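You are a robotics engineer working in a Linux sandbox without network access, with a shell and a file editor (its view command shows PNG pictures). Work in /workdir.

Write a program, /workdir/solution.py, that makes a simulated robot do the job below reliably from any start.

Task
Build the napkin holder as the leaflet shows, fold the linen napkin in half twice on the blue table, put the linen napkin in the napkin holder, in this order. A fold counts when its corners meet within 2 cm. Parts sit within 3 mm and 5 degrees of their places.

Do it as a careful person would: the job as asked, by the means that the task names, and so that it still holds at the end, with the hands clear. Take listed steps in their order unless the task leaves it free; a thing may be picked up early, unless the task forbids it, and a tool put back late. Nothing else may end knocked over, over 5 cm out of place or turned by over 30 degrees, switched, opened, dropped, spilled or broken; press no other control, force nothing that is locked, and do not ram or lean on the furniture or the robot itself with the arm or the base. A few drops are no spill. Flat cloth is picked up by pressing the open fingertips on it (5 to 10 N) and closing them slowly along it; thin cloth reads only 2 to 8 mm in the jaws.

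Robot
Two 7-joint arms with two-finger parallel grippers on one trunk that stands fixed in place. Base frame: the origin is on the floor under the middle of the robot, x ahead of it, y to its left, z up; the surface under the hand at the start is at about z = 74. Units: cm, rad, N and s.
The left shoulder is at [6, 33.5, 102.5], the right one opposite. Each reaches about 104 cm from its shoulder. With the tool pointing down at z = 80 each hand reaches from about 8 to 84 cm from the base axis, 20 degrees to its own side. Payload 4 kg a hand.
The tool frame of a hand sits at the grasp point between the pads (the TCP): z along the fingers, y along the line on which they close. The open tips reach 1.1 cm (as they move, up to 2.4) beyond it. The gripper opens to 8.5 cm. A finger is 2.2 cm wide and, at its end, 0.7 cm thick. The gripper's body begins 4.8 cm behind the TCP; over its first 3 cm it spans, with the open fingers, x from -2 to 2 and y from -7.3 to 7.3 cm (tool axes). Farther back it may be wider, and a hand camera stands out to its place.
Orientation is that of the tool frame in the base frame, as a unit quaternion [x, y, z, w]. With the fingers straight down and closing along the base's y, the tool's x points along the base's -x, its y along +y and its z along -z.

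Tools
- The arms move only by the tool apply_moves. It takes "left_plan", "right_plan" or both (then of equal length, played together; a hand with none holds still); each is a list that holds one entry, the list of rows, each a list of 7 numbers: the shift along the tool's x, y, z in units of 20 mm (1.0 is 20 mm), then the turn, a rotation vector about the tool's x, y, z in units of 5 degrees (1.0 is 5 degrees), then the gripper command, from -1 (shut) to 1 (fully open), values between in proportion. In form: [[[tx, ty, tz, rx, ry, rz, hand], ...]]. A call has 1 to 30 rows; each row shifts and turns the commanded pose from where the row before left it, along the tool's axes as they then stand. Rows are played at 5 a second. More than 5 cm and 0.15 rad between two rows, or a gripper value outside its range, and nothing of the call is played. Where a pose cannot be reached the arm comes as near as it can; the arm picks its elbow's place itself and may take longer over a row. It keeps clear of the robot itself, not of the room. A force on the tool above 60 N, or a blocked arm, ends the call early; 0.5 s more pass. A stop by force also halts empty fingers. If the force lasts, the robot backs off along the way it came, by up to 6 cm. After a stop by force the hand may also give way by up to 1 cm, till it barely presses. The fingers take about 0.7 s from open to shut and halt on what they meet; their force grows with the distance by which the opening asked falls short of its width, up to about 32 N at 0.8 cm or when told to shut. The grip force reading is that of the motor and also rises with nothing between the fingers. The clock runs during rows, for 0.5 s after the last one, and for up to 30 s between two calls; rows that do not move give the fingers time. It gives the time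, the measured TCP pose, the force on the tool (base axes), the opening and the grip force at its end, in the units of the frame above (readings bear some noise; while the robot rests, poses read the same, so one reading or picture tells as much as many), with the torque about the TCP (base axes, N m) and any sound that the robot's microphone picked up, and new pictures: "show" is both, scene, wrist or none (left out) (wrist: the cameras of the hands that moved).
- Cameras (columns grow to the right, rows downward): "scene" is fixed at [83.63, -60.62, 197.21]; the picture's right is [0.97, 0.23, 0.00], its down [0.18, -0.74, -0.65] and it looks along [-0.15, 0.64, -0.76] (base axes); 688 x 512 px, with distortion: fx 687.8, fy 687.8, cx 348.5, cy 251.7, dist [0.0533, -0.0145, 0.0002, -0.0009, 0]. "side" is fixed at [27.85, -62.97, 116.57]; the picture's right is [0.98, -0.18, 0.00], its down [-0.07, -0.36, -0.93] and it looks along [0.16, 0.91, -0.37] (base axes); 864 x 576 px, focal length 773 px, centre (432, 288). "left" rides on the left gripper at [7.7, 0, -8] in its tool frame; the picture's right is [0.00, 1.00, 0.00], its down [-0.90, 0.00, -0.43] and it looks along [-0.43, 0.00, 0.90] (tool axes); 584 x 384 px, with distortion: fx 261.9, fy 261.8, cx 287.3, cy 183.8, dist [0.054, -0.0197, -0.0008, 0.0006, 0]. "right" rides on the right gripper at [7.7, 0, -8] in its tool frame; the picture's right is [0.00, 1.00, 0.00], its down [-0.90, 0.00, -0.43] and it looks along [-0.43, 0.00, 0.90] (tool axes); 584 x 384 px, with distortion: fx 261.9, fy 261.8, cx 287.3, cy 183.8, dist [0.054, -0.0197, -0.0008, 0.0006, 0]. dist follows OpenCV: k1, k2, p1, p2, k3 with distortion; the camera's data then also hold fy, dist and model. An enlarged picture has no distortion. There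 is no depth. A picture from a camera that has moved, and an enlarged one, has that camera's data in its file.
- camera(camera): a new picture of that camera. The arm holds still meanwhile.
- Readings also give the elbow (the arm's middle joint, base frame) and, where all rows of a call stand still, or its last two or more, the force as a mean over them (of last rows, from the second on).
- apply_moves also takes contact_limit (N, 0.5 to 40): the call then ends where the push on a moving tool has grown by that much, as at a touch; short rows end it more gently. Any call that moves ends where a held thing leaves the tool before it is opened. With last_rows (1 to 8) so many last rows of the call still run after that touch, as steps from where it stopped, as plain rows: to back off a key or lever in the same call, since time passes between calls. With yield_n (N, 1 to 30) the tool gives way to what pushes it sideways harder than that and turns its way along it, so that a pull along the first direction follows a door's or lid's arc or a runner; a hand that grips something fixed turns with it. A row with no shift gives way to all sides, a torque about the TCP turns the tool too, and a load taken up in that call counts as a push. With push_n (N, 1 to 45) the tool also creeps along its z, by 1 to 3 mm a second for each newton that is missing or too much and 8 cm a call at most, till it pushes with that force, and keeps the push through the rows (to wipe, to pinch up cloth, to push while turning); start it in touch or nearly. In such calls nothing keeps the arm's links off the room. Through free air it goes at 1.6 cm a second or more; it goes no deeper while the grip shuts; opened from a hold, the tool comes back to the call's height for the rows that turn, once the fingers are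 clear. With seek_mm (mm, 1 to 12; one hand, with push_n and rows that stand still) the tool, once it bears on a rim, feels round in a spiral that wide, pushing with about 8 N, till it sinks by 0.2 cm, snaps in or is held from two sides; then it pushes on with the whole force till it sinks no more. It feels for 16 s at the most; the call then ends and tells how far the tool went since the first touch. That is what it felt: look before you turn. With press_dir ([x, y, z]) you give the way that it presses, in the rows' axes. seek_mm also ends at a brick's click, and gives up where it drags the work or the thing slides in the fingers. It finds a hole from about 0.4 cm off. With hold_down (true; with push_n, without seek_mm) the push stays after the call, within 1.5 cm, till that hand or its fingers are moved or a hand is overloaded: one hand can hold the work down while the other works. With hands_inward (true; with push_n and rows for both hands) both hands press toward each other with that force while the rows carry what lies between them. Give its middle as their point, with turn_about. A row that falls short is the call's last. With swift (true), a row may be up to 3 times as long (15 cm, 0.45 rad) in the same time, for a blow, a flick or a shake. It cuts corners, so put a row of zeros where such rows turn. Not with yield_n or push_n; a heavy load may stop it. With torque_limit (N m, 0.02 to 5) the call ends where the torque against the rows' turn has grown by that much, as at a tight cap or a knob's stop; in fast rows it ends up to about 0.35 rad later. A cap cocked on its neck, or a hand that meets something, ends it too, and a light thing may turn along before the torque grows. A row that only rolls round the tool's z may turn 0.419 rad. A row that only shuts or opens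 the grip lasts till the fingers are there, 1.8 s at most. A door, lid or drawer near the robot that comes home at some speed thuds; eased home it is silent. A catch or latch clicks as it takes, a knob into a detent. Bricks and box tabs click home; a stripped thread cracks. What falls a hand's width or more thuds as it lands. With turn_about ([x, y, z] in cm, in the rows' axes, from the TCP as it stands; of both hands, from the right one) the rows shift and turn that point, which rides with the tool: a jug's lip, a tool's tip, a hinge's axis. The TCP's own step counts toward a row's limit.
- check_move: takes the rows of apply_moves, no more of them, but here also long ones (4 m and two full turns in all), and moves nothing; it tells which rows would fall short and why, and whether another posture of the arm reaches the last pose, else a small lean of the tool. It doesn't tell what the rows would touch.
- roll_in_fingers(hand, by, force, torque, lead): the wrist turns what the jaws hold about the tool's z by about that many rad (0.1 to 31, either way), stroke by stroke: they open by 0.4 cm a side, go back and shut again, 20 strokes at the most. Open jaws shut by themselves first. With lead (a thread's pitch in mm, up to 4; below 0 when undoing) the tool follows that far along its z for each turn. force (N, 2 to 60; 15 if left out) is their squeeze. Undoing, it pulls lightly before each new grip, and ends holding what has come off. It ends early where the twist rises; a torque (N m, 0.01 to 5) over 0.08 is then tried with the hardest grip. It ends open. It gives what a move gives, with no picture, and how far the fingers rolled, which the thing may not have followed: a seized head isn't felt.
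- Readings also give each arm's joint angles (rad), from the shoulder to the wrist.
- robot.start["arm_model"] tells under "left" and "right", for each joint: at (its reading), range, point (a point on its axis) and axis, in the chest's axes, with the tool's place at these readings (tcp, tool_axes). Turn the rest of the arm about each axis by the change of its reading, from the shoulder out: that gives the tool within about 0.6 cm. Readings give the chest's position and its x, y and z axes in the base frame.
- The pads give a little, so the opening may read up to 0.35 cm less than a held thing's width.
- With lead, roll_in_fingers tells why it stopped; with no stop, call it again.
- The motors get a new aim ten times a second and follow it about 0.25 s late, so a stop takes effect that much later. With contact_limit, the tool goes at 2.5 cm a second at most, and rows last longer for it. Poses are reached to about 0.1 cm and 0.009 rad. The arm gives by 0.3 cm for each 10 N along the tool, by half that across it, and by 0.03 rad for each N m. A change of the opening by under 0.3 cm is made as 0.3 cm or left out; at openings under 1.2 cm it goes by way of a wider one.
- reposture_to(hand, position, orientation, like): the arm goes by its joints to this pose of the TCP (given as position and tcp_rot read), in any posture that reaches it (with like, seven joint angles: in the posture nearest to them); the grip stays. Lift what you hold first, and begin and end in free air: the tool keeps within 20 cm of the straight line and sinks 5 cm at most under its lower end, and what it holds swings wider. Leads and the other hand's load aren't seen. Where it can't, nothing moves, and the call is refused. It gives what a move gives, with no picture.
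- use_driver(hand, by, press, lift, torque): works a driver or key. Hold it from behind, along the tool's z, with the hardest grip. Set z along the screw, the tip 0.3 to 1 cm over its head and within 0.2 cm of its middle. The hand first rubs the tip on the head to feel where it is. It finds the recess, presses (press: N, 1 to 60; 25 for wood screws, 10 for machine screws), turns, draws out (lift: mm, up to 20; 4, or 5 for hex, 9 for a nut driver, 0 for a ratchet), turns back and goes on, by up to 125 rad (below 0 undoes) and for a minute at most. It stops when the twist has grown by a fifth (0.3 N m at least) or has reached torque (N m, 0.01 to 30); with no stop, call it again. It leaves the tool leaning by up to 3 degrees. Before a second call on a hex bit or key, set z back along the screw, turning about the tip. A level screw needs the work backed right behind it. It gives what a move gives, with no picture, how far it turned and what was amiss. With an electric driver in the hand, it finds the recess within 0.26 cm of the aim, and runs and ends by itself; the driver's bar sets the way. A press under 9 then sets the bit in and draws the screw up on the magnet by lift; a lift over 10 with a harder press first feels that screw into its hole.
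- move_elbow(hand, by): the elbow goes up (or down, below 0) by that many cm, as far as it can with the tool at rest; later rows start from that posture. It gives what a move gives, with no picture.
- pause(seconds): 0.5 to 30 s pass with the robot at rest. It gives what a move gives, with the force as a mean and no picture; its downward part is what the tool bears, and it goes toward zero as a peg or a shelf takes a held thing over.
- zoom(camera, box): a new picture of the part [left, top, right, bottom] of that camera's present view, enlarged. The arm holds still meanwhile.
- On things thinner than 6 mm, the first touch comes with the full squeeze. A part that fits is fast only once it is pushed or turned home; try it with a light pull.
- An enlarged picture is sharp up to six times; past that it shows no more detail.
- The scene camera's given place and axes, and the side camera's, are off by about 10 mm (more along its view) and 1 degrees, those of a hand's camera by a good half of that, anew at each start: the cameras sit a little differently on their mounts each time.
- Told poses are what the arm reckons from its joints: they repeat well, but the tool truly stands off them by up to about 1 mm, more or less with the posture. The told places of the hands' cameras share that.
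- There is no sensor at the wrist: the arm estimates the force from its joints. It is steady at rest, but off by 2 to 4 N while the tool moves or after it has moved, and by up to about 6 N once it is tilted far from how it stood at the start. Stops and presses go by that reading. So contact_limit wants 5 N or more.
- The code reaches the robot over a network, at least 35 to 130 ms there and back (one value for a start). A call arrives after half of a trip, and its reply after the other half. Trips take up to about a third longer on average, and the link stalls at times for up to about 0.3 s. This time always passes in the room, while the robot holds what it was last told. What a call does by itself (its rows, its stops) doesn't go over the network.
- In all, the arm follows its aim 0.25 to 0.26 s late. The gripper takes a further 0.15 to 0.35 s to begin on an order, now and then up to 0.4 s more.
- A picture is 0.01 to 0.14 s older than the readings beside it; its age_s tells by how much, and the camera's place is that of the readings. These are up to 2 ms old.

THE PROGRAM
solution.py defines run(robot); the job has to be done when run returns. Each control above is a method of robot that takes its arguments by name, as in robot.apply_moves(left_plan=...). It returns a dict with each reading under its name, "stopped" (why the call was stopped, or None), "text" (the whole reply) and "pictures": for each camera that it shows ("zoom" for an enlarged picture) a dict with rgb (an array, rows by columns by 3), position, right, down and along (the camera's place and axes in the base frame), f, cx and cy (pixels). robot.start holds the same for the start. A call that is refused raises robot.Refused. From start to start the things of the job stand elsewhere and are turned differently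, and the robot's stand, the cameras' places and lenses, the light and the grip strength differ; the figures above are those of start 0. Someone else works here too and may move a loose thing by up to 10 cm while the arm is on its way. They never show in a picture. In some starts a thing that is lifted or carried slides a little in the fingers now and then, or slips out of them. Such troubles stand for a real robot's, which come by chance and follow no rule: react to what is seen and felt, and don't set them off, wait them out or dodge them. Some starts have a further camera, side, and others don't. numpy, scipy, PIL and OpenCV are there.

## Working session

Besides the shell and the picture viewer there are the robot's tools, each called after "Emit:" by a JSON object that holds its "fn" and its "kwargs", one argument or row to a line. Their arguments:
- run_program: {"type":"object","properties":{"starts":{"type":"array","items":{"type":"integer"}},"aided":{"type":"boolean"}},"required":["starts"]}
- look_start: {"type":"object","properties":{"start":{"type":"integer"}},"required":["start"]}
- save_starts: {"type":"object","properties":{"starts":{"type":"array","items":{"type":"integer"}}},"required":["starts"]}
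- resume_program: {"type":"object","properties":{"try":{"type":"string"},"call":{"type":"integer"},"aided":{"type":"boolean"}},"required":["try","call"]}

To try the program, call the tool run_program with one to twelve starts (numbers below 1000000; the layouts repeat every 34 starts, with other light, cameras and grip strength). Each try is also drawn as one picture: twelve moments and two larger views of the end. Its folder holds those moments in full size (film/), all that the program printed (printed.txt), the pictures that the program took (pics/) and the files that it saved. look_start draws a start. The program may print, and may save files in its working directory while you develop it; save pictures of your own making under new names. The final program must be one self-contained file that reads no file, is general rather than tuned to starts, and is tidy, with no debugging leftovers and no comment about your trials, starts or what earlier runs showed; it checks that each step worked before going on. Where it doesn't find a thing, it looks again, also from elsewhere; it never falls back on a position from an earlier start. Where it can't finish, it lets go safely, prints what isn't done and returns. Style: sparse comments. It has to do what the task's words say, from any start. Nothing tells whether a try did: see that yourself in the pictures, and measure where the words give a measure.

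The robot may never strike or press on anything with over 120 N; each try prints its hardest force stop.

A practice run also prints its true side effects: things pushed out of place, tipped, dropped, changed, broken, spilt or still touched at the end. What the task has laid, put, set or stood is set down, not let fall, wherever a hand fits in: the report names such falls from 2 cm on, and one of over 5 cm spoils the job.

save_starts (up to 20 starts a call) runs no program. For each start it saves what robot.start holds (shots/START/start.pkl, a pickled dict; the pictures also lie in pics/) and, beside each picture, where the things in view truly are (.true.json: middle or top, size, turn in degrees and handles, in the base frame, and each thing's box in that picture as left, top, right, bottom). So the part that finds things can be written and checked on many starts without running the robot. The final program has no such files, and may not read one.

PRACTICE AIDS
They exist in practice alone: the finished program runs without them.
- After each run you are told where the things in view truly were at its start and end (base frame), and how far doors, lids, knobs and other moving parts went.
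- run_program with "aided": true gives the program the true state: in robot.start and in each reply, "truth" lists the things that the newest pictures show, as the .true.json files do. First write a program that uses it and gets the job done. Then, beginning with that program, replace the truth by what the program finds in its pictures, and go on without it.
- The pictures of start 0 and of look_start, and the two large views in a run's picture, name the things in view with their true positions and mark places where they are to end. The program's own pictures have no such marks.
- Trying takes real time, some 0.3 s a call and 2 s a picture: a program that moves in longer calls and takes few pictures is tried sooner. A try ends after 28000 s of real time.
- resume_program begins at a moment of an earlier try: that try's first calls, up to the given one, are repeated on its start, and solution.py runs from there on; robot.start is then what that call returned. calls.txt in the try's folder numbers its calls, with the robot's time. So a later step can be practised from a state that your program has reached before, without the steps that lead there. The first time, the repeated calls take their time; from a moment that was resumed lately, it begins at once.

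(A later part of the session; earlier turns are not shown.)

```bash
cd /workdir; cat src/fold.py
```

```text
class Mishap(Exception):
    """A step with the napkin did not work; the work goes on from a fresh look."""


class Folder:
    """Spreads the napkin, folds it twice and lays it in the holder, with both hands."""

    def __init__(self, rig, room, base, parts):
        self.rig, self.left, self.right = rig, rig.left, rig.right
        self.hands = (rig.left, rig.right)
        self.room, self.base, self.solids = room, base, [base] + parts
        self.near, self.span, self.misses = room.near, SIDE - 2.6, 0
        self.holds = {}
        self.grid = grid = Grid((self.near - 2, -22), (self.near + 56, 104), 0.15)
        self.table = (room.grid.value(room.top, grid.xy) > 0.5) & ~grid.fill(base.footprint(), 0.5)
        self.lane = self.find_lane()
        self.outside = max(self.near - 7, 21)
        self.track = max(self.lane + 1, min(self.lane + 6, 30))
        self.where = np.array([self.near + 19, 76.0])
        self.parked = at(base.centre[:2] - (5, 5), 100), down(-2.2)

    def clearance(self, pose, width=0.0, leaflet=True):
        points = hand_points(*pose, width, dense=True)
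        return min([self.room.leaflet_gap(points).min()] * leaflet + [s.gap(points).min() for s in self.solids])

    def find_lane(self):
        """The least y of the napkin's right hem that the leaning right hand allows."""
        for y in np.arange(self.base.footprint()[:, 1].max() + 3, 44, 0.5):
            poses = [self.drawn(y + 1)[self.right], self.hold((self.near + 3, y + 2), 0, 1.6, 0.3)[self.right],
                     pinch_pose(self.right, np.array([self.near + 20, y + 1, TABLE]), -QUARTER, 3.8, 0.3)]
            if min(self.clearance(pose, 3.8, False) for pose in poses) > 0.9:
                break
        return float(y)

    def hold(self, start, angle, height, back=0.0, splay=(0.0, 0.3)):
        """Both hands on a line from the right fingertips at start; back swings the tips against the way of laying."""
        u = heading(angle)
        return {self.left: tip_pose(self.left, at(start + u * self.span, TABLE + height), angle - math.pi, perp(u) * back - u * splay[0]),
                self.right: tip_pose(self.right, at(start, TABLE + height), angle - math.pi, perp(u) * back + u * splay[1])}

    def drawn(self, y):
        """Both hands far out and low over the table, at the end of a draw."""
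        start = np.array([self.near + 33.3, y])
        return {**self.hold(start, QUARTER, 2.2, -0.2), self.right: tip_pose(self.right, at(start, TABLE + 2.2), self.right.bearing(start) - math.pi + 0.15)}

    def across(self, y, path, back=0.0):
        """Stations for both hands, side by side, from pairs of the distance from the near edge and the height."""
        return [self.hold(np.array([max(self.near + d, self.outside), y]), QUARTER, height, back) for d, height in path]

    def carry(self, stations, step=3.0):
        arms = list(stations[0])
        stopped = self.rig.move({arm: [s[arm] for s in stations] for arm in arms}, step)
        if stopped or min(arm.opening for arm in arms) < 0.05 or max(dist(arm.p, stations[-1][arm][0]) for arm in arms) > 3:
            raise Mishap("the napkin was not carried as planned")

    def take_up_line(self, slack=0.0):
        """Notes the distance between the pinches; gives the line that they lie on."""
        start, end = tip_of(self.right)[:2], tip_of(self.left)[:2]
        self.span = dist(start, end) - slack
        return start, angle_of(end - start)

    def see(self, height=42, spread=8.0, park=True):
        """The outline of the napkin, looked for around where it should be."""
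        left, right, grid = self.left, self.right, self.grid
        lowest, seen = np.ones(grid.xy.shape[:2], np.float32), np.zeros(grid.xy.shape[:2], bool)
        spots = [self.where + Y * s for s in sorted({-spread, spread}, key=lambda s: abs(self.where[1] + s - left.p[1]))]
        spares = [np.array([self.near + 20, y]) for y in (self.lane + 10, self.lane + 35, 88)]
        left.width = 8.5
        for k in range(7):
            goals = {left: [raised(left, 86), overhead(left, spots.pop(0), height)]}
            if park and k == 0:
                goals[right] = [raised(right, 88), self.parked]
            self.rig.move(goals)
            view = left.look()
            layer, ok = grid.seen(view, yellow(view), TABLE + 0.15)
            lowest, seen = np.where(ok, np.minimum(lowest, layer), lowest), seen | ok
            if spots:
                continue
            mask = largest(grid.grown(grid.grown((lowest > 0) & seen & self.table, -0.6), 0.6))
            mask = grid.grown(mask, 0.6) & (lowest > 0) & seen & self.table
            beyond = grid.grown(mask, 0.6) & self.table & ~seen
            if mask.sum() * grid.cell ** 2 < 60:
                if not spares:
                    break
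                spots = [spares.pop(0)]
            elif beyond.sum() > 20 and k < 5 and park:
                spots = [np.median(grid.xy[beyond], 0)]
            else:
                outline = Outline(grid, mask, seen & self.table)
                self.where = outline.centre
                dbg('seen', self, outline)
                return outline
        raise Trouble("the napkin was not found on the table")

    def gather(self, poses, width, drift):
        """Presses the open fingertips on the cloth and closes them slowly; the hands drift meanwhile."""
        rig, n = self.rig, math.ceil(width / 0.9)
        rig.move({a: [(p + UP * 0.6, R), (p + UP * 0.3, R)] for a, (p, R) in poses.items()}, step=0.7)
        rig.play({a: [(a.p, a.R, width)] * 5 for a in poses}, push_n=8)
        shares = np.clip(np.arange(n + 4) / n, 0, 1)
        widths = width * (1 - shares)
        # The tips reach farther as they close, so the hand backs off in step.
        backs = [0.8 * (tip_reach(w) - tip_reach(width)) for w in widths]
        rig.play({a: [(a.p + drift * t - a.R[:, 2] * b, a.R, w) for t, b, w in zip(shares, backs, widths[1:])] for a in poses}, push_n=8)

    def pinch(self, poses, width, drift=np.zeros(3)):
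        rig = self.rig
        for arm in poses:
            arm.width = width
        rig.move({a: [raised(a, 86), within(a, at(p, 86.5), R), (p + UP * 2.5, R)] for a, (p, R) in poses.items()})
        if max(dist(a.p, p + UP * 2.5) for a, (p, R) in poses.items()) > 0.8:
            raise Mishap("the hands did not reach the napkin")
        self.gather(poses, width, drift)
        dbg('pinched', self, poses)
        if min(a.opening for a in poses) < 0.05:
            raise Mishap("a pinch came up empty")

    def test_grip(self, arms):
        self.carry([{a: within(a, a.p + UP * 3, a.R) for a in arms}], 1.5)

    def let_go(self, arms, width=4.0):
        self.rig.play({a: [(a.p, a.R, w) for w in (width / 2, width, width, width)] for a in arms})
        self.rig.move({a: [(a.p - a.R[:, 2] * 6, None), within(a, a.p - a.R[:, 2] * 8 + UP * 8 - at(X, 0) * 6, a.R)] for a in arms}, step=3)

    def move_aside(self):
        """Lifts the crumpled napkin off whatever it covers, and lays it down farther to the left."""
        left = self.left
        outline = self.see(park=False)
        spot = at(outline.centre + Y * 2, TABLE)
        goal = np.array([self.near + 17, spot[1] + (7 if spot[1] < 86 else -18), TABLE])
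        try:
            self.pinch({left: pinch_pose(left, spot, -QUARTER, 5)}, 5)
            self.carry([{left: tip_pose(left, tip, -QUARTER)} for tip in (spot + (0, 2, 14), goal + (0, 2, 14), goal + UP * 3)], 2)
        except Mishap as mishap:
            print("Moving the napkin aside:", mishap)
        self.let_go([left], 6)

    def lowest_corner(self, plumb):
        """The lowest point of the hanging napkin, from two places of the right hand's camera."""
        right, lines = self.right, []
        way = heading(right.bearing(plumb))
        right.width = 8.5
        for side in (5, -5):
            right.go(at(plumb - way * 15 + perp(way) * side, 96), down(angle_of(way) - math.pi, way * 1.15))
            self.rig.call("pause", seconds=1.0)
            view = right.look()
            cloth = np.argwhere(cv2.morphologyEx(((yellow(view) > 0) & (view.free > 0)).astype(np.uint8), cv2.MORPH_OPEN, np.ones((3, 3))))
            ground = view.ground(cloth[:, ::-1], TABLE)
            over_table = self.grid.value(self.grid.grown(self.table, -2.0) & (self.grid.xy[..., 0] < self.room.foot[0] - 3), ground) > 0.5
            mask = np.zeros(view.free.shape, bool)
            mask[tuple(cloth[over_table].T)] = True
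            if mask.sum() < 300:
                return None
            rays = view.rays(np.argwhere(largest(mask))[:, ::-1])
            rays /= np.linalg.norm(rays, axis=1, keepdims=True)
            lines.append((view.pos, unit(rays[np.argsort(rays[:, 2] / (rays[:, :2] @ way))[:8]].mean(0))))
        across = [np.eye(3) - np.outer(d, d) for _, d in lines]
        tip = np.linalg.solve(sum(across), sum(m @ p for m, (p, _) in zip(across, lines)))
        dbg('lowest', self, tip, np.linalg.norm(across[0] @ (tip - lines[0][0])))
        return tip if np.linalg.norm(across[0] @ (tip - lines[0][0])) < 1.2 and dist(tip[:2], plumb) < 13 else None

    def inset(self):
        """How far inside a hem to pinch: both fingertips on the cloth, and deeper after a miss."""
        return 2.2 + 0.6 * (self.misses % 3)

    def hang(self, outline, plumb):
        """Lifts the napkin by a hem near a corner."""
        left = self.left
        options = []
        for score, k in outline.corners() or [(0, int(np.argmax(outline.seen)))]:
            for sense in (1, -1):
                run = outline.straight(k, sense)[0]
                j = (k + sense * int(np.clip(run - 1.5, 6.5, 8.5) / Outline.STEP)) % len(outline.points)
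                spot = at(outline.points[j] + outline.inward(j) * self.inset(), TABLE)
                for yaw in angle_of(outline.inward(j)) + np.array([QUARTER, -QUARTER]):
                    pose = pinch_pose(left, spot, yaw, 3.4)
                    if outline.seen[j] and self.clearance(pose, 3.4) > 0.8 and left.stretch(*pose) < 0:
                        options.append((score + 0.3 * min(run, 11) + 0.5 * min(left.wrist_room(*pose), 2), yaw, pose))
        if not options:
            raise Trouble("the napkin lies out of reach")
        _, yaw, pose = sorted(options, key=lambda o: -o[0])[2 * self.misses % len(options)]
        self.pinch({left: pose}, 3.4)
        self.test_grip([left])
        self.carry([{left: tip_pose(left, at(tip_of(left), 88), yaw)}, {left: tip_pose(left, at((tip_of(left)[:2] + plumb) / 2, 112), -QUARTER)},
                    {left: tip_pose(left, at(plumb, 122), -QUARTER)}], 3.5)

    def catch_corner(self, plumb):
        """Takes the lowest corner of the hanging napkin with the right hand."""
        left, right = self.left, self.right
        for z in (133, 125, 117, 130, 121, 109):
            self.carry([{left: tip_pose(left, at(plumb, z), -QUARTER)}])
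            tip = self.lowest_corner(plumb)
            if tip is None:
                continue
            if tip[2] < 86:
                self.carry([{left: tip_pose(left, tip_of(left) + UP * (86 - tip[2]), -QUARTER)}], 1.5)
                tip = at(tip, 86)
            way = heading(right.bearing(tip))
            R = down(angle_of(way) - math.pi, way * 1.35)
            p = tip + UP * 2.0 - R[:, 2] * 0.4
            right.via([(p - R[:, 2] * 7, R), (p, R)], step=2)
            right.grip(0, rows=4)
            right.grip(0)
            dbg('got', self)
            if right.opening > 0.05:
                self.span = 0.97 * dist(tip_of(left), tip + UP * 2.0)
                return
            right.go(p - R[:, 2] * 8, width=8.5)
        raise Mishap("the napkin's lowest corner was not caught")

    def tauten(self, reach=SIDE - 2.5):
        """Moves the left hand outward until the hem between the hands pulls."""
        if self.span < reach - 1.5:
            pulled = self.left.go(self.left.p + at(Y, 0) * (reach - self.span), step=0.4, contact_limit=7)
            self.take_up_line(1.2 if pulled else 0)
            dbg('taut', self, bool(pulled), round(self.span, 1), self.left.force)

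    def draw(self, y):
        """Draws the hanging napkin over the table's near edge, so that it lies out behind the hands."""
        self.carry(self.across(y, ((5, 39), (-7, 38), (-7, 19), (5, 11))), 3.4)
        self.carry(self.across(y, ((23, 9),)) + [self.drawn(y)], 2.4)
        self.where = np.array([self.near + 19, y + SIDE / 2 - 1])

    def corner_pinch(self, arm, corner, along, inward):
        return pinch_pose(arm, at(corner + along * 1.3 + inward * self.inset(), TABLE), angle_of(inward) - QUARTER, 3.4)

    def shake_out(self, outline):
        """Gets two neighbouring corners of a crumpled napkin into the hands, and draws it out."""
        left, right = self.left, self.right
        plumb = np.array([self.near + 12, 53.0])
        self.hang(outline, plumb)
        self.catch_corner(plumb)
        self.draw(self.track + 2)
        self.let_go([left], 3.5)
        self.where = np.array([self.near + 12, self.track + 24])
        outline, held = self.see(40, 0, park=False), tip_of(right)[:2]
        # The first corner along the outline has no cloth lying on its hem.
        first, poses = np.argmin(np.linalg.norm(outline.points - held, axis=1)), []
        for k in sorted((k for _, k in outline.corners()), key=lambda k: (first - k) % len(outline.points)):
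            corner, along = outline.points[k], outline.straight(k, 1)[1]
            p, R = self.corner_pinch(left, corner, along, perp(along))
            if 23 < dist(corner, held) < 38 and corner[0] < held[0] - 9 and corner[1] > held[1] + 6:
                poses += [(p, R)] * bool(min(apart((p + UP * z, R), (right.p, right.R)) for z in (0, 10)) > 3)
        ends = self.near_ends(outline)
        if not poses or ends and dist(*outline.points[ends]) > 30 and outline.points[ends, 0].max() < held[0] - 9:
            return self.let_go([right])
        self.pinch({left: poses[0]}, 3.4)
        self.test_grip([left])
        start, angle = self.take_up_line()
        self.carry([{arm: within(arm, at(arm.p, 88), arm.R) for arm in self.hands},
                    self.hold(np.array([self.near + 19, self.track]), (angle + QUARTER) / 2, 26)] + self.across(self.track, ((10, 36),)))
        self.tauten()
        self.draw(self.track)
        self.let_go(self.hands)

    def near_ends(self, outline):
        """The two near corners of the outline, if both hands can take them."""
        ends = [outline.farthest(-X - 0.8 * Y), outline.farthest(-X + 0.8 * Y)]
        right, left = outline.points[ends]
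        if 15 < dist(right, left) < 44 and left[1] - right[1] > 12:
            poses = self.end_pinches(outline, ends)
            dbg('ends', self, right, left, outline.seen[ends], [(round(self.clearance(pose, 3.4), 1), round(-pose[1][2, 2], 2)) for pose in poses.values()])
            if apart(*poses.values()) > 1 and all(self.clearance(pose, 3.4) > 0.3 and -pose[1][2, 2] > 0.6 for pose in poses.values()):
                return ends
        return None

    def end_pinches(self, outline, ends):
        u, poses = unit(np.diff(outline.points[ends], axis=0)[0]), {}
        for arm, k in zip((self.right, self.left), ends):
            inward = unit(unit(outline.along(k, 3) - outline.points[k]) + unit(outline.along(k, -3) - outline.points[k]) + outline.inward(k))
            spot = outline.points[k] + inward * 1.8 - perp(u) * (self.inset() - 1.2)
            poses[arm] = pinch_pose(arm, at(spot, TABLE), QUARTER + np.clip(angle_of(u) - QUARTER, -0.5, 0.5) - math.pi, 3.4)
        return poses

    def draw_again(self, outline, ends):
        self.pinch(self.end_pinches(outline, ends), 3.4)
        self.test_grip(self.hands)
        start, angle = self.take_up_line()
        self.carry([self.hold(start + X * 2, angle, 12)] + self.across(self.track, ((10, 34),)))
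        self.tauten()
        self.draw(self.track)
        self.let_go(self.hands)

    def middles(self, outline, ends):
        """The middles of the side hems, if all lies flat but for the far hem, which a draw leaves turned over."""
        hems = [outline.along(k, sense * np.arange(0, 22, Outline.STEP)) for k, sense in zip(ends, (1, -1))]
        right, left = [hem[np.argmin(np.abs(np.linalg.norm(hem - hem[0], axis=1) - SIDE / 2 + 0.1))] for hem in hems]
        straight = min(outline.straight(k, sense, 0.7)[0] for k, sense in zip(ends, (1, -1)))
        skew = dist(hems[0][0], left) - dist(hems[1][0], right)
        widths = np.array([dist(right, left), dist(*outline.points[ends])])
        dbg('middles', self, round(straight, 1), round(skew, 2), widths, round(outline.area / SIDE ** 2, 3), right, left)
        if straight > 25 and abs(skew) < 1.6 and np.abs(widths - SIDE + 0.2).max() < 0.8 and abs(angle_of(left - right) - QUARTER) < 0.25:
            return right, left
        return None

    def release(self, ahead, steps):
        """Opens the fingers while they move on, so that the tuft falls forward."""
        self.rig.play({a: [(*within(a, a.p + at(ahead * d, 0), a.R), w) for d, w in steps] for a in self.hands})
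        self.rig.move({a: [within(a, a.p + at(ahead * 0.8, z), a.R) for z in (3, 12)] for a in self.hands}, step=2)

    def fold_once(self, right, left):
        u = unit(left - right)
        yaw = angle_of(u) - math.pi
        self.pinch({self.right: pinch_pose(self.right, at(right + u * 1.0, TABLE), yaw, 3.8, 0.15),
                    self.left: pinch_pose(self.left, at(left - u * 1.1, TABLE), yaw, 3.8)}, 3.8)
        self.test_grip(self.hands)
        start, angle = self.take_up_line(-0.1)
        depth = min(self.room.leaflet_gap(at((self.near, self.lane + dy), TABLE)) for dy in (0, 18)) / 0.81
        end = np.array([self.near + 2 + np.clip((depth - SIDE) / 2, 1, 2.5), self.lane + 4])
        run, splay = min(27, math.sqrt(100 ** 2 - (end[0] - 6) ** 2) - 33.5 - end[1]), (-0.2, 0.3)
        self.carry([self.hold(start, angle, 8), self.hold(start, angle, 20)])
        # The table's edge combs the far hem open.
        self.carry(self.across(self.track, ((-7, 20), (-7, 10), (2, 8), (18, 8)), 0.3))
        dbg('combed', self)
        self.carry(self.across(self.track, ((19, 22),)) + [self.hold(end + [5, 10], 0.8, 23, 0.1), self.hold(end + Y * run, 0, 22, 0.3, splay)], 2.8)
        dbg('hung', self)
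        # A shallow touchdown keeps the hems from turning under.
        self.carry([self.hold(end + Y * d, 0, h, 0.3, splay) for d, h in ((run, 21), (run - 0.5, 17.4), (13, 13.6), (7, 7), (0, 1.6))], 2)
        self.release(-Y, ((0, 0.5), (0, 1.0), (0.2, 1.4), (0.5, 1.8), (0.8, 2), (1, 2)))
        self.where = end + (self.span / 2, 7)

    def slide(self, spot, n):
        """Slides the folded napkin under the left fingertips, until this spot of it is next to the table's edge."""
        left, shift = self.left, X * (self.near + 2 - spot[0])
        p, R = pinch_pose(left, at(spot, TABLE), angle_of(n) - math.pi, 8.5)
        left.width = 8.5
        left.via([raised(left, 86), (at(p, 86), R), (p + UP * 3.5, R)])
        left.go(p + UP * 0.6, step=0.9)
        left.push(9, rows=5)
        shares = np.r_[0, 0, 0, np.linspace(0, 1, 4 + int(abs(shift[0]) / 1.2)), 1]
        self.rig.play({left: [(left.p + at(shift, 0) * t, left.R, 8.5) for t in shares]}, push_n=9)
        left.go(left.p + UP * 4)
        self.where = self.where + shift

    def take_end(self, outline, length, overhang, depth):
        """Takes the folded napkin's near end by its faces, in both hands; gives its near and its far left corner."""
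        middle, n, extent, _ = outline.frame(X)
        end = middle - n * length / 2
        for _ in range(3):
            self.slide(end + n * (overhang + 2), n)
            outline = self.see(36, 0)
            stations = [np.array([self.near + d, outline.centre[1]]) for d in (2.5, length - overhang - 3)]
            a, b = (outline.hem(station, Y, 1.5) - Y * 0.2 for station in stations)
            n = unit(b - a) if length > 30 else outline.frame(X)[1]
            far = outline.hem(b - perp(n) * 3.5, n, 2.5) + perp(n) * 3.5 - n * (extent - length) / 2
            corner = np.array([far[0] - n[0] * length, a[1] - n[1] * (2.5 + overhang)])
            width = a[1] - outline.hem(stations[0], -Y, 1.5)[1] - 0.1
            end = corner - perp(n) * width / 2
            dbg('corner', self, corner, far, round(width, 2), round(self.near - corner[0], 2))
            if self.near - max(corner[0], end[0]) > overhang - 0.6:
                break
        deep = self.near - BESIDE_EDGE - corner[0]
        if not overhang - 1 < deep + BESIDE_EDGE < overhang + 2:
            raise Mishap("the napkin does not hang over the edge as planned")
        # The open side droops, so the left fingers get less of it.
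        self.holds = {self.left: (deep - 0.9, depth), self.right: (deep - n[1] * width, width - depth)}
        self.scoop(corner[1] - depth, corner[1] - width + depth)
        dbg('took', self)
        if min(arm.opening for arm in self.hands) < 0.1:
            raise Mishap("a hand missed the napkin's end")
        return corner, far

    def scoop(self, left_y, right_y):
        """Brings a finger of each hand up under the overhang, and shuts the hands with all layers flat between the pads."""
        hands = {self.left: (left_y, 1, -math.pi, 1.2, 7.5), self.right: (right_y, -1, 0, 0.95, 6.5)}

        def pose(arm, back, height, lean, width):
            y, side, yaw, flat, _ = hands[arm]
            return jaw_pose(np.array([self.near - BESIDE_EDGE, y + side * back, TABLE + height]), down(yaw, -Y * side * min(lean, flat)), width)

        def move(stations, *pace, **kw):
            return self.rig.move({a: [pose(a, *station, a.width) for station in stations] for a in hands}, *pace, **kw)
        for arm in hands:
            arm.width = hands[arm][-1]
        move([(5.5, 14, 0.9), (5.5, 1, 0.9)])
        if move([(5.5, -5.2, 0.9), (0, -5.2, 0.9), (0, -3.5, 0.9)], 1.0, contact_limit=12):
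            raise Mishap("the hands did not get under the napkin's end")
        move([(0, -1, 0.9), (0, 1.2, 1.2)], 0.8, 0.08)
        shares = np.clip(1 - np.arange(13) / 9, 0, 1)
        self.rig.play({a: [(*pose(a, 0, 1.2, 1.2, a.width * now), a.width * then) for now, then in zip(shares, shares[1:])] for a in hands})

    def turned(self, corner, yaw, share, leans, offset):
        """Both hands with the held end's left corner at this point, that share of the way through turning it over."""
        left, right, n, roll = self.left, self.right, heading(yaw), math.pi * share
        tips = {a: corner + at(n * math.cos(roll), -math.sin(roll)) * deep - at(perp(n) * side, 0) for a, (deep, side) in self.holds.items()}
        stop = left.plane(*tip_pose(left, tips[left], yaw, -perp(n) * leans[0])) - 0.35
        return {left: tip_pose(left, tips[left], min(yaw - math.pi + roll, stop), -perp(n) * leans[0]),
                right: tip_pose(right, tips[right] + np.array(offset) * share, yaw - roll, perp(n) * leans[1], n)}

    def drop_flaps(self, arms):
        """Opens the hands, and takes the outer fingers away so that the held hems fall flat."""
        self.rig.play({a: [(a.p, a.R, 1.3)] * 2 for a in arms})
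        self.rig.play({a: [(*jaw_pose(tip_of(a), a.R, w, -1), 3.2) for w in (0, 0.6, 1.3, 1.9, 1.9, 1.9)] for a in arms})

    def fold_twice(self, outline):
        left, right = self.hands
        corner, far = self.take_end(outline, SIDE, 4.1, 2.1)
        n = unit(far - corner)
        path = ((0.14, 6.5, 0.25), (0.4, 12, 0.5), (0.62, 11.5, 0.7), (0.82, 7.5, 0.87), (0.95, 3.2, 0.97), (1, 1.1, 1))
        self.carry([self.turned(at(corner + (far - n * 0.3 - corner) * t, TABLE + h), angle_of(n), share, (1.2 - 0.25 * t, 0.95 - 0.75 * t), (0, 0.5, 0.5))
                    for t, h, share in path], 2.0)
        dbg('took', self)
        # The left hand keeps the corners in place while the right one lets go.
        self.drop_flaps([right])
        right.via([within(right, right.p - right.R[:, 2] * 5, right.R), within(right, right.p + UP * 12 - at(n + perp(n), 0) * 5, right.R)], step=1.5)
        dbg('took', self)
        self.rig.play({left: [(*jaw_pose(tip_of(left), left.R, w), behind) for w, behind in ((0.6, 0.3), (1.2, 0.6), (1.8, 1.3), (2, 2), (2, 2), (2, 2))]})
        left.via([(left.p + at(perp(n) * 3.5, 0.1), None), within(left, left.p + at(perp(n) * 5, 9), left.R)], step=1.2)
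        self.where = far - (n + perp(n)) * SIDE / 4

    def lay_in(self, outline):
        """Takes the folded napkin by its last fold and trails it over the holder's side onto the base."""
        length = outline.frame(X)[2] - 0.6
        corner, _ = self.take_end(outline, length, 5.8, 2.7)
        yaw = wrap(self.base.yaw, QUARTER)
        n = heading(yaw)
        side = self.base.centre[:2] + perp(n) * SIDE / 4
        self.carry([self.turned(at(corner + X * d, TABLE + h), 0, share, (1.1, 0.9), (0, 0.7, 0)) for d, h, share in ((3, 9, 0.25), (9, 26, 0.5))], 2.5)
        dbg('took', self)
        path = ((-17.5, 26, 0.5, 0.9), (-17.5, 19.5, 0.5, 0.9), (-11, 17.5, 0.55, 0.9), (-4, 12.5, 0.75, 0.8), (2.5, 8, 0.9, 0.55), (length / 2 + 0.5, 3.4, 1, 0.35))
        self.carry([self.turned(at(side + n * d, TABLE + h), yaw, share, (lean, lean), (0, 0.7, 0)) for d, h, share, lean in path], 2.5)
        dbg('took', self)
        self.drop_flaps(self.hands)
        self.rig.move({a: [within(a, a.p + UP * z, a.R) for z in (5, 12)] for a in self.hands}, 1.5)

    def put_down(self):
        """Lays whatever the hands hold on the table, and lets go."""
        rig, arms = self.rig, [a for a in self.hands if 0.05 < a.opening < 1.4]
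        if any(tip_of(a)[2] > TABLE + 5 or tip_of(a)[0] < self.near for a in arms):
            if len(arms) == 1:
                idle = self.right if arms == [self.left] else self.left
                idle.go(*within(idle, idle.p - idle.R[:, 2] * 3 + UP * 4, idle.R), width=4)
                idle.via([raised(idle, 90), self.parked if idle is self.right else tip_pose(idle, (self.near + 14, 82, 100), -QUARTER)])
            self.span = min(dist(tip_of(self.left), tip_of(self.right)), 44)
            rig.move({a: [within(a, a.p + at(X, 1) * max(self.near + 8 - a.p[0], 0), a.R)] for a in arms}, 3)
            for d, height in ((12, 48 if len(arms) == 1 else 38), (15, 22), (22, 3)):
                start = at((self.near + d, self.track + (8 if arms == [self.right] else 22)), TABLE + height)
                poses = self.across(self.track, ((d, height),))[0] if len(arms) == 2 else {arms[0]: tip_pose(arms[0], start, -2.0)}
                rig.move({a: [poses[a]] for a in arms}, 3)
            self.where = np.array([self.near + 16, self.track + 16])
        elif arms:
            rig.move({a: [(a.p + UP * min(0, TABLE + 1.8 - tip_of(a)[2]), None)] for a in arms}, 1.5)
        self.let_go([a for a in self.hands if a in arms or tip_of(a)[2] < TABLE + 12] or [self.left])

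    def fold_and_stow(self, middles):
        dbg('flat', self)
        self.fold_once(*middles)
        outline = self.see(40, 0)
        _, _, length, width = outline.frame(X)
        if abs(length - SIDE - 0.6) > 1.5 or abs(width - SIDE / 2 - 0.3) > 1.5:
            raise Mishap("the first fold is not even")
        self.fold_twice(outline)
        outline = self.see(36, 0)
        _, _, length, width = outline.frame(X)
        if max(length, width) > SIDE / 2 + 2.5:
            raise Mishap("the second fold is not even")
        self.lay_in(outline)

    def work(self):
        areas = []
        while dbg('go_on', self):
            try:
                outline = self.see()
                area = outline.area / SIDE ** 2
                ends = self.near_ends(outline) if area > 0.42 else None
                middles = ends and area > 0.87 and self.middles(outline, ends)
                if middles:
                    areas = []
                    return self.fold_and_stow(middles)
                stuck = areas and area < areas[-1] + 0.03 and (area < 0.87 or len(areas) > 3)
                dbg('round', self, int(bool(ends and not stuck)))
                if ends and not stuck:
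                    self.draw_again(outline, ends)
                    areas.append(area)
                else:
                    self.shake_out(outline)
                    areas = []
                self.misses = 0
            except Mishap as mishap:
                print("Starting over:", mishap)
                dbg('mishap', self, mishap)
                self.misses += 1
                self.put_down()
        raise Trouble("the napkin could not be folded")
```

```bash
cd /workdir; cat src/vision.py src/parts.py src/cloth.py
```

```text
TABLE = 74.0
BASE, SLAT, POST = np.array([27.8, 27.8, 1.8]), np.array([21.2, 1.2, 3.6]), np.array([2.0, 2.0, 4.8])
BASE_TOP, SOCKET, CHAMFER, LEAFLET, RIM = TABLE + 1.8, 12.2, 0.1, 42.5, 0.65


class View:
    """One picture with its camera; fix is the camera's mounting error (shift, turn) in its own axes."""

    def __init__(self, pic, fix=None, opening=None):
        self.rgb = np.asarray(pic["rgb"])
        self.told = np.array(pic["position"], float), Rot.from_matrix(np.array([pic[k] for k in ("right", "down", "along")], float).T).as_matrix()
        self.K = np.array([[pic["f"], 0, pic["cx"] - 0.5], [0, pic.get("fy", pic["f"]), pic["cy"] - 0.5], [0, 0, 1]])
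        self.lens = np.array(pic.get("dist", np.zeros(5)), float)
        self.mount(np.zeros(6) if fix is None else fix)
        img = cv2.GaussianBlur(self.rgb.astype(np.float32), (0, 0), 0.7)
        r, g, b = cv2.split(img)
        self.light = r + g + b
        self.shade = np.sqrt(self.light)
        self.tint = r - b
        self.warm = (r - b) / (r + b + 12)
        self.colour = np.sqrt(img)
        # Sun bleaches the blue top to white, so bright pixels must be truly warm to count as a thing.
        self.thing = np.clip((self.warm - np.interp(self.light, (420, 660), (-0.08, 0.015))) / np.interp(self.light, (420, 700), (0.06, 0.02)), -1, 1).astype(np.float32)
        self.free = np.ones(r.shape, np.float32)
        if opening is not None:
            self.hide_hand(opening)

    def mount(self, fix):
        self.pos = self.told[0] + self.told[1] @ fix[:3]
        self.axes = self.told[1] @ Rot.from_rotvec(fix[3:]).as_matrix()

    def pixels(self, X):
        z = np.maximum(X[..., 2], 1e-3)
        x, y = np.clip(X[..., 0] / z, -1.5, 1.5), np.clip(X[..., 1] / z, -1.5, 1.5)
        k1, k2, p1, p2, k3 = self.lens
        s = x * x + y * y
        radial = 1 + s * (k1 + s * (k2 + s * k3))
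        u = x * radial + 2 * p1 * x * y + p2 * (s + 2 * x * x)
        v = y * radial + p1 * (s + 2 * y * y) + 2 * p2 * x * y
        return np.stack([u * self.K[0, 0] + self.K[0, 2], v * self.K[1, 1] + self.K[1, 2]], -1)

    def project(self, P):
        return self.pixels((np.asarray(P, float) - self.pos) @ self.axes)

    def rays(self, uv):
        n = cv2.undistortPoints(np.asarray(uv, float).reshape(-1, 1, 2), self.K, self.lens).reshape(-1, 2)
        return np.c_[n, np.ones(len(n))] @ self.axes.T

    def ground(self, uv, z):
        d = self.rays(uv)
        return self.pos + d * ((z - self.pos[2]) / np.minimum(d[:, 2], -1e-3))[:, None]

    def hide_hand(self, opening):
        """Masks the fingers and their links, which the hand's own camera always sees."""
        to_camera = np.array([[0, 1, 0], [-0.903, 0, -0.43], [-0.43, 0, 0.903]])
        y, tip = opening / 2, tip_reach(opening)
        for side in (1, -1):
            for box in ([(1.3, y - 0.25, tip + 0.3), (1.3, y + 1.0, tip + 0.3), (1.4, y - 0.3, tip - 4), (1.4, y + 1.5, tip - 4)],
                        [(1.7, y - 0.1, tip - 3.4), (1.7, y + 2.0, tip - 3.2), (2.2, y + 3.6, tip - 4.6), (2.2, 8.0, -7.0), (2.2, 0.3, -7.5)]):
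                pts = np.array([(s * a, side * b, c) for a, b, c in box for s in (1, -1)])
                uv = self.project(self.told[0] + (pts - [7.7, 0, -8]) @ to_camera.T @ self.told[1].T)
                cv2.fillConvexPoly(self.free, cv2.convexHull(uv.astype(np.int32)), 0)
        self.free = cv2.erode(self.free, np.ones((13, 13), np.uint8))

    def covers(self, box, uv, margin=3):
        hull = cv2.convexHull(self.project(box.corners()).astype(np.float32))
        return np.array([cv2.pointPolygonTest(hull, (float(u), float(v)), True) > -margin for u, v in uv])

    def sample(self, image, uv, outside=0.0):
        uv = np.asarray(uv, np.float32)
        grid = uv if uv.ndim == 3 else uv.reshape(-1, 1, 2)
        out = cv2.remap(image, grid[..., 0], grid[..., 1], cv2.INTER_LINEAR, borderValue=outside)
        return out.reshape(uv.shape[:-1] + image.shape[2:])


class Grid:
    """A level map of the table: rows run along x, columns along y."""

    def __init__(self, lo, hi, cell):
        self.lo, self.cell = np.array(lo, float), cell
        self.xy = np.stack(np.meshgrid(np.arange(lo[0], hi[0], cell), np.arange(lo[1], hi[1], cell), indexing="ij"), -1)

    def seen(self, view, image, z):
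        """The image laid on the plane z, and where the view covers it."""
        uv = view.project(np.dstack([self.xy, np.full(self.xy.shape[:2], z)]))
        return view.sample(image, uv), view.sample(view.free, uv) > 0.99

    def index(self, xy):
        return (np.asarray(xy, float)[..., :2] - self.lo) / self.cell

    def value(self, image, xy, outside=0.0):
        ij = np.moveaxis(self.index(xy), -1, 0)
        return ndimage.map_coordinates(image.astype(np.float32), ij.reshape(2, -1), order=1, cval=outside).reshape(ij.shape[1:])

    def fill(self, polygon, grow=0.0):
        mask = np.zeros(self.xy.shape[:2], np.uint8)
        cv2.fillPoly(mask, [np.round(self.index(polygon)[:, ::-1] * 16).astype(np.int32)], 1, shift=4)
        return self.grown(mask > 0, grow) if grow else mask > 0

    def depth(self, mask):
        return cv2.distanceTransform(mask.astype(np.uint8), cv2.DIST_L2, 5) * self.cell

    def grown(self, mask, by):
        return self.depth(~mask) <= by if by > 0 else self.depth(mask) > -by


class Box:
    def __init__(self, size, centre, axes):
        self.size, self.centre, self.axes = size, np.asarray(centre, float), axes

    yaw = property(lambda self: angle_of(self.axes[:, 0]))
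    up = property(lambda self: int(np.argmax(np.abs(self.axes[2]))))

    def points(self, local):
        return self.centre + np.asarray(local, float) @ self.axes.T

    def shifted(self, x):
        """The box after a level move (x, y, yaw)."""
        return Box(self.size, self.centre + at(x, 0), turn(UP, x[2]) @ self.axes)

    def moved(self, x):
        return Box(self.size, self.centre + x[:3], Rot.from_rotvec(x[3:]).as_matrix() @ self.axes)

    def resting(self, floor):
        """The box laid level on its lowest face, at this height."""
        v = self.axes[:, self.up] * np.sign(self.axes[2, self.up])
        return Box(self.size, at(self.centre, floor + self.size[self.up] / 2), turn(np.cross(v, UP), math.acos(min(v[2], 1))) @ self.axes)

    def upright(self):
        return Box(self.size, self.centre, turn(UP, self.yaw))

    def spine(self):
        return self.points(np.linspace(-0.5, 0.5, 15)[:, None] * self.size * (self.size == self.size.max()))

    def corners(self):
        return self.points(np.array(list(np.ndindex(2, 2, 2))) * self.size - self.size / 2)

    def footprint(self):
        return cv2.convexHull(self.corners()[:, :2].astype(np.float32))[:, 0]

    def gap(self, P):
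        outside = np.abs((np.asarray(P, float) - self.centre) @ self.axes) - self.size / 2
        return np.linalg.norm(np.maximum(outside, 0), axis=-1) + np.minimum(outside.max(-1), 0)

    def outline(self, view, inner=False):
        """Points on the outline, or on all edges, as the view sees them, with the edge's direction and the way inward."""
        eye, half, e, out = (view.pos - self.centre) @ self.axes, self.size / 2, np.eye(3), []
        for k, i, j in ((0, 1, 2), (1, 2, 0), (2, 0, 1)):
            for a, b in ((1, 1), (1, -1), (-1, 1), (-1, -1)):
                if 0 < int(a * eye[i] > half[i]) + int(b * eye[j] > half[j]) < 2 + inner:
                    edge = a * half[i] * e[i] + b * half[j] * e[j]
                    out += [(edge + t * e[k], e[k], -edge) for t in np.linspace(0.25 - half[k], half[k] - 0.25, 5 + int(half[k]))]
        return np.array(out)


HOLES = [(a * SOCKET, b * SOCKET) for a in (1, -1) for b in (1, -1)]
GROOVES = [(0, SOCKET), (0, -SOCKET), (-SOCKET, 0)]


def top_marks(sockets):
    """Points on the rims of the base and of these sockets, in the base's frame, whose +x is the open side."""
    out = []
    for c in [(0, 0)] + sockets:
        size = (2.02, 2.02) if all(c) else (21.23, 1.25) if c[1] else (1.25, 21.23) if c[0] else BASE[:2]
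        for n in np.array([(1, 0), (-1, 0), (0, 1), (0, -1)]):
            across, along = np.abs(n) @ size, np.abs(perp(n)) @ size
            out += [(at(c + n * across / 2 + perp(n) * t, BASE[2] / 2 - CHAMFER), at(perp(n), 0), at(n if any(c) else -n, 0))
                    for t in np.linspace(0.35 - along / 2, along / 2 - 0.35, 5 + int(along / 2))]
    return np.array(out)


class Edges:
    """For marks on a box, the nearest places in a picture where the image rises in the marks' direction."""

    def __init__(self, view, box, marks, image, span, least, hidden_by=()):
        P, along, inward = box.points(marks[:, 0]), marks[:, 1] @ box.axes.T, marks[:, 2] @ box.axes.T
        uv = view.project(P)
        t = view.project(P + 0.05 * along) - uv
        n = np.stack([-t[:, 1], t[:, 0]], 1) / (np.linalg.norm(t, axis=1, keepdims=True) + 1e-9)
        n *= np.sign(np.sum(n * (view.project(P + 0.05 * inward) - uv), 1))[:, None]
        s = np.arange(-span - 1, span + 1.01, 0.5)
        line = uv[:, None] + s[None, :, None] * n[:, None]
        profile = view.sample(image, line)
        rise = profile[:, 4:] - profile[:, :-4]
        if rise.ndim == 3:
            rise = np.linalg.norm(rise, axis=2)
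        k = np.clip(np.argmax(rise * (1 - 0.3 * (s[2:-2] / span) ** 2), 1), 1, rise.shape[1] - 2)
        a, b, c = (rise[np.arange(len(k)), k + d] for d in (-1, 0, 1))
        offset = s[2:-2][k] + 0.25 * np.clip((a - c) / np.minimum(a - 2 * b + c, -1e-6), -2, 2)
        visible = view.sample(view.free, line[:, [0, -1]]).min(1) > 0.99
        for other in hidden_by:
            visible &= ~view.covers(other, uv)
        ok = visible & (b > least)
        self.view, self.count = view, int(visible.sum())
        self.local, self.uv, self.n = marks[ok, 0], (uv + offset[:, None] * n)[ok], n[ok]

    def errors(self, box):
        return np.sum((self.view.project(box.points(self.local)) - self.uv) * self.n, 1)


def fit(model, prior, find, spans):
    """Fits model(x), a box, to the edges that find(box, span) gives; returns it and the share of edges that agree."""
    x = np.zeros(len(prior))
    for span in spans:
        edges = find(model(x), span)

        def errors(x):
            box = model(x)
            return np.concatenate([e.errors(box) for e in edges] + [x / prior])
        x = optimize.least_squares(errors, x, loss="cauchy", f_scale=max(span / 4, 0.6), x_scale=prior, max_nfev=12).x
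    agree = np.sum(np.abs(errors(x)[:-len(x)]) < 1.5)
    return model(x), agree / max(sum(e.count for e in edges), 12)


def outline_edges(views, box, span, hidden_by=()):
    return [Edges(v, box, box.outline(v), v.tint, span, 5, hidden_by) for v in views]


def base_edges(views, base, span, sockets, hidden_by=()):
    if span > 5:
        return outline_edges(views, base, span, hidden_by)
    return [Edges(v, base, top_marks(sockets), v.shade, span, 1.2, hidden_by) for v in views]


def match(grid, image, length, width, margin, angles):
    """For each cell, how well a rectangle there covers the image and leaves its margin free, and at which angle."""
    n = math.ceil((math.hypot(length, width) / 2 + margin + 0.5) / grid.cell)
    xy = np.stack(np.mgrid[-n:n + 1, -n:n + 1], -1) * grid.cell
    scores = []
    for a in angles:
        out = np.maximum(np.abs(xy @ heading(a)) - length / 2, np.abs(xy @ perp(heading(a))) - width / 2)
        inside, ring = np.clip(-out / grid.cell, 0, 1), (out > 0.4) & (out < 0.4 + margin)
        scores.append(cv2.filter2D(image, -1, inside / inside.sum() - 0.6 * ring / ring.sum(), borderType=cv2.BORDER_CONSTANT))
    return np.max(scores, 0), np.asarray(angles)[np.argmax(scores, 0)]


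def spot_base(views):
    """The base as a wooden square with blue around it, or None."""
    grid = Grid((15, -30), (95, 70), 0.4)
    layers = [grid.seen(v, np.clip((v.warm - 0.1) / 0.15, -1, 1), BASE_TOP) for v in views]
    wood = sum(m * ok for m, ok in layers) / np.maximum(sum(ok for _, ok in layers), 1).astype(np.float32)
    score, angle = match(grid, wood, BASE[0], BASE[1], 1.5, np.radians(np.arange(0, 90, 3)))
    k = np.unravel_index(np.argmax(score), score.shape)
    return Box(BASE, at(grid.xy[k], TABLE + BASE[2] / 2), turn(UP, angle[k])) if score[k] > 0.8 else None


def face_open_side(views, base):
    """Turns the base's frame so that +x is the side without a groove."""
    def contrast(box):
        t = np.linspace(-9, 9, 19)
        groove, board = (box.points(np.c_[np.full(19, x), t, np.full(19, 0.8)]) for x in (SOCKET, SOCKET - 2))
        seen = [v.sample(v.free, v.project(groove)) > 0.99 for v in views]
        steps = np.concatenate([(v.sample(v.shade, v.project(board)) - v.sample(v.shade, v.project(groove)))[ok] for v, ok in zip(views, seen)])
        return np.median(np.abs(steps)) if len(steps) else np.inf
    return min((base.shifted((0, 0, k * math.pi / 2)) for k in range(4)), key=contrast)


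def calibrate(groups, base):
    """Fits the base together with the mounting error of each group's camera."""
    prior = np.array([3, 3, 0.3] + [0.7, 0.7, 0.7, 0.02, 0.02, 0.02] * len(groups))
    views = sum(groups, [])

    def model(x, start):
        for k, group in enumerate(groups):
            for v in group:
                v.mount(fixes[k] + x[3 + 6 * k:9 + 6 * k])
        model.x = x
        return start.shifted(x)
    fixes = np.zeros((len(groups), 6))
    base, _ = fit(lambda x: model(x, base), prior, lambda b, span: outline_edges(views, b, span), (18, 10, 6))
    fixes = fixes + model.x[3:].reshape(-1, 6)
    base = face_open_side(views, base)
    base, share = fit(lambda x: model(x, base), prior, lambda b, span: base_edges(views, b, span, HOLES + GROOVES), (4, 2, 2))
    return base, fixes + model.x[3:].reshape(-1, 6), share


def occupied(grid, views, heights):
    """From -1 to 1: whether something other than the blue top fills these heights over each cell in every view."""
    layers = [grid.seen(v, v.thing, TABLE + z) for v in views for z in heights]
    lowest = np.sort([np.where(ok, m, 1) for m, ok in layers], 0)[:len(heights)].mean(0)
    return np.where(sum(ok for _, ok in layers) > len(heights), lowest, -1).astype(np.float32)


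def settle(views, box, spans=(6, 3, 2), hidden_by=()):
    return fit(box.shifted, np.array([1.5, 1.5, 0.5]), lambda b, span: outline_edges(views, b, span, hidden_by), spans)


def spot_parts(grid, views, allowed, size, axes):
    """Boxes of this size and attitude that rest on the table, the best seen first."""
    extent, found = np.abs(axes) @ size, []
    filled = occupied(grid, views, np.linspace(0.3, extent[2] - 0.4, 3))
    score, angle = match(grid, filled, extent[0], extent[1], 0.8, np.arange(0, math.pi, 0.1 if extent[0] < 10 else 0.04))
    score[~allowed] = 0
    for _ in range(14):
        k = np.unravel_index(np.argmax(score), score.shape)
        if score[k] < 0.8:
            break
        box = Box(size, at(grid.xy[k], TABLE + extent[2] / 2), turn(UP, angle[k]) @ axes)
        box, share = settle(views, box)
        if share > 0.55 and share + score[k] > 1.8:
            found.append((share + score[k], box))
        score[grid.fill(box.footprint(), 1.2 + extent[1] / 2)] = 0
    return [box for _, box in sorted(found, key=lambda f: -f[0])]


class Room:
    """The table top, and the leaflet that leans back at its far side."""

    def __init__(self, views):
        self.grid = grid = Grid((14, -22), (96, 112), 0.3)
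        votes = sum(np.where(m < -0.5, 1.01, -1) * ok for m, ok in (grid.seen(v, v.thing, TABLE) for v in views))
        blue = largest(grid.grown(grid.grown(votes > 0, -0.7), 0.7))
        front = grid.xy[np.argmax(blue, 0), 0, 0][blue.any(0)]
        self.near = float(front[np.abs(front - np.percentile(front, 30)) < 0.5].mean()) - RIM
        self.right = float(np.percentile(grid.xy[0, np.argmax(blue, 1), 1][blue.any(1)], 20))
        self.foot, self.back = self.find_leaflet(views, blue)
        level = np.dstack([grid.xy, np.full(blue.shape, TABLE)])
        self.top = np.all((grid.xy > (self.near + 0.5, self.right)) & (grid.xy < (self.near + 64, 100)), -1) & (self.leaflet_gap(level) > 0.3)

    def find_leaflet(self, views, blue):
        """The middle of the leaflet's foot, a bright edge of known length, and the way that it leans."""
        grid = self.grid
        layers = [grid.seen(v, v.colour[..., 0].copy(), TABLE) for v in views]
        red = np.ma.median(np.ma.array([m for m, _ in layers], mask=[~ok for _, ok in layers]), 0)
        paper = np.clip((red - np.ma.median(red[blue])) / 6, 0, 1).filled(0.3).astype(np.float32)
        xy = np.stack(np.mgrid[-50:51, -90:91], -1) * grid.cell
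        angles, scores = np.arange(-0.4, 0.4, 0.02), []
        for a in angles:
            deep, wide = xy @ heading(a), np.abs(xy @ perp(heading(a))) - LEAFLET / 2
            zones = [(0, 1.5, wide < 0, 1), (0, 7, wide < 0, 1), (-1.5, 0, wide < 0, -1), (0, 2, (wide > 0) & (wide < 3), -0.4)]
            masks = [((deep > lo) & (deep < hi) & side, weight) for lo, hi, side, weight in zones]
            scores.append(cv2.filter2D(paper, -1, sum(m * w / m.sum() for m, w in masks)))
        likely = (np.abs(grid.xy[..., 0] - self.near - 44) < 14) & (np.abs(grid.xy[..., 1] - 45) < 25)
        k, i, j = np.unravel_index(np.argmax(np.array(scores) - 9 * ~likely), (len(angles), *blue.shape))
        return grid.xy[i, j], heading(angles[k])

    def leaflet_gap(self, P):
        d = np.asarray(P, float) - at(self.foot, TABLE)
        return np.max([d @ at(-0.81 * self.back, 0.59), np.abs(d[..., :2] @ perp(self.back)) - LEAFLET / 2, d[..., 2] - 27], 0)


def largest(mask):
    blobs, n = ndimage.label(mask)
    return blobs == 1 + np.argmax(np.bincount(blobs.ravel())[1:]) if n else mask


SIDE, BESIDE_EDGE = 35.5, 2.9
X, Y = np.eye(2)


def tip_of(arm):
    return arm.p + arm.R[:, 2] * tip_reach(arm.opening)


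def tip_pose(arm, tip, yaw, lean=(0.0, 0.0), way=None):
    """The pose with the shut fingertips at tip, leaning as given and then this way as far as the reach requires."""
    tip = np.asarray(tip, float)
    way = heading(arm.bearing(tip)) if way is None else way
    for a in np.arange(0, 1.3, 0.02):
        R = down(yaw, np.asarray(lean) + way * a)
        p = tip - R[:, 2] * tip_reach(0)
        if arm.stretch(p, R) < -1 and arm.bend(p, R) < 1.9:
            break
    return p, R


def within(arm, p, R):
    """The pose, drawn back towards the shoulder as far as the reach requires."""
    return p - at(heading(arm.plane(p, R)), 0) * 1.1 * max(arm.stretch(p, R) + 0.7, 0), R


def raised(arm, z):
    return within(arm, at(arm.p, max(arm.p[2], z)), arm.R)


def apart(one, other):
    """Roughly the gap between two hands in these poses."""
    balls = np.array([(0, 0, 0, 2.5), (0, 4, -6, 3.3), (0, -4, -6, 3.3), (7.7, 0, -9, 4), (0, 0, -14, 5.5), (0, 0, -22, 6), (0, 0, -31, 6.5), (0, 0, -40, 6.5)])
    a, b = (p + balls[:, :3] @ R.T for p, R in (one, other))
    return (np.linalg.norm(a[:, None] - b, axis=2) - balls[:, 3] - balls[:, 3:]).min()


def pinch_pose(arm, spot, yaw, width, least=0.0):
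    """Open fingertips on the spot; the hand leans about the line on which they close, so that both touch."""
    outward = heading(yaw) @ heading(arm.bearing(spot))
    way = heading(yaw) * np.sign(outward) if abs(outward) > 0.4 or least else heading(arm.bearing(spot))
    R = tip_pose(arm, spot, yaw, way * least, way)[1]
    low_edge = at(R[:2, 0] * np.clip(-R[2, 0] * 8, -1, 1), -1.1 * abs(R[2, 0]) - (width / 2 + 0.5) * abs(R[2, 1]))
    return spot - low_edge - R[:, 2] * tip_reach(width), R


def jaw_pose(point, R, width, finger=1):
    """The pose with the pad of the lower (1) or the upper (-1) fingertip at this point."""
    return point + R[:, 1] * np.sign(R[2, 1]) * finger * width / 2 - R[:, 2] * tip_reach(width), R


def overhead(arm, centre, height, yaw=-QUARTER):
    """The pose from which the hand's camera has this point of the table in the middle of its free field."""
    for a in np.arange(0, 0.8, 0.02):
        R = down(yaw, heading(arm.bearing(centre)) * a)
        ray = R @ [-0.25, 0, 0.99]
        p = at(centre, TABLE) + ray * height / ray[2] - R @ [7.7, 0, -8]
        if arm.stretch(p, R) < -1:
            break
    return p, R


def yellow(view):
    return np.clip((view.warm - np.interp(view.light, (480, 700), (0.14, 0.03))) / 0.05, -1, 1).astype(np.float32)


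class Outline:
    """The napkin's outline on a level plane, anticlockwise in steps of STEP."""
    STEP = 0.2

    def __init__(self, grid, mask, known):
        contours, _ = cv2.findContours(mask.astype(np.uint8), cv2.RETR_EXTERNAL, cv2.CHAIN_APPROX_NONE)
        line = max(contours, key=cv2.contourArea)[:, 0, ::-1] * grid.cell + grid.lo
        line = ndimage.gaussian_filter1d(line, 1.0, axis=0, mode="wrap")
        area = cv2.contourArea(line.astype(np.float32), True)
        line = np.vstack([line, line[:1]])[::1 if area > 0 else -1]
        run = np.r_[0, np.cumsum(np.linalg.norm(np.diff(line, axis=0), axis=1))]
        self.points = np.stack([np.interp(np.arange(0, run[-1], self.STEP), run, c) for c in line.T], 1)
        self.area, self.centre = abs(area), grid.xy[mask].mean(0)
        self.seen = grid.value(grid.grown(~known, 0.45), self.points, 1) < 0.5

    def along(self, k, by):
        return self.points[(k + np.round(np.asarray(by) / self.STEP).astype(int)) % len(self.points)]

    def inward(self, k):
        return perp(unit(self.along(k, 1.2) - self.along(k, -1.2)))

    def straight(self, k, sense, slack=0.35):
        """How far the outline runs straight from point k, and in which direction."""
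        for length in np.arange(2.0, 40, 0.4):
            line = self.along(k, sense * np.arange(0.8, length + 0.5, self.STEP))
            way = unit(line[-1] - line[0])
            if np.abs((line - line[0]) @ perp(way)).max() > slack or not self.seen[(k + sense * int(length / self.STEP)) % len(self.seen)]:
                break
        return length, unit(self.along(k, sense * min(length, 8)) - self.along(k, sense * 0.8))

    def corners(self):
        """Convex corners as (score, index); a square one that stands out between straight hems scores most."""
        ahead, behind = (np.roll(self.points, -s * 12, 0) - self.points for s in (1, -1))
        bend = wrap(np.arctan2(*ahead.T[::-1]) - np.arctan2(*-behind.T[::-1]))
        found = []
        for k in np.flatnonzero((bend == ndimage.maximum_filter1d(bend, 21, mode="wrap")) & (bend > 0.7) & self.seen):
            (a, one), (b, other) = self.straight(k, 1), self.straight(k, -1)
            found.append((min(a, b, 7) + 0.3 * min(max(a, b), 12) - 6 * abs(one @ other) + 0.4 * dist(self.points[k], self.centre), k))
        return sorted(found, reverse=True)

    def farthest(self, way):
        return int(np.argmax(self.points @ way))

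    def hem(self, through, way, half=2.0):
        """Where the outline crosses the line through a point, going this way."""
        d = self.points - through
        along = (d @ way)[(np.abs(d @ perp(way)) < half) & (d @ way > 0)]
        return through + way * np.median(along[along > along.max() - 2.5])

    def frame(self, way):
        """The middle, the axis nearest to this way and the two extents of the enclosing rectangle."""
        centre, _, degrees = cv2.minAreaRect(self.points.astype(np.float32))
        axis = spun(way, wrap(math.radians(degrees) - angle_of(way), QUARTER))
        return np.array(centre), axis, np.ptp(self.points @ axis), np.ptp(self.points @ perp(axis))
```

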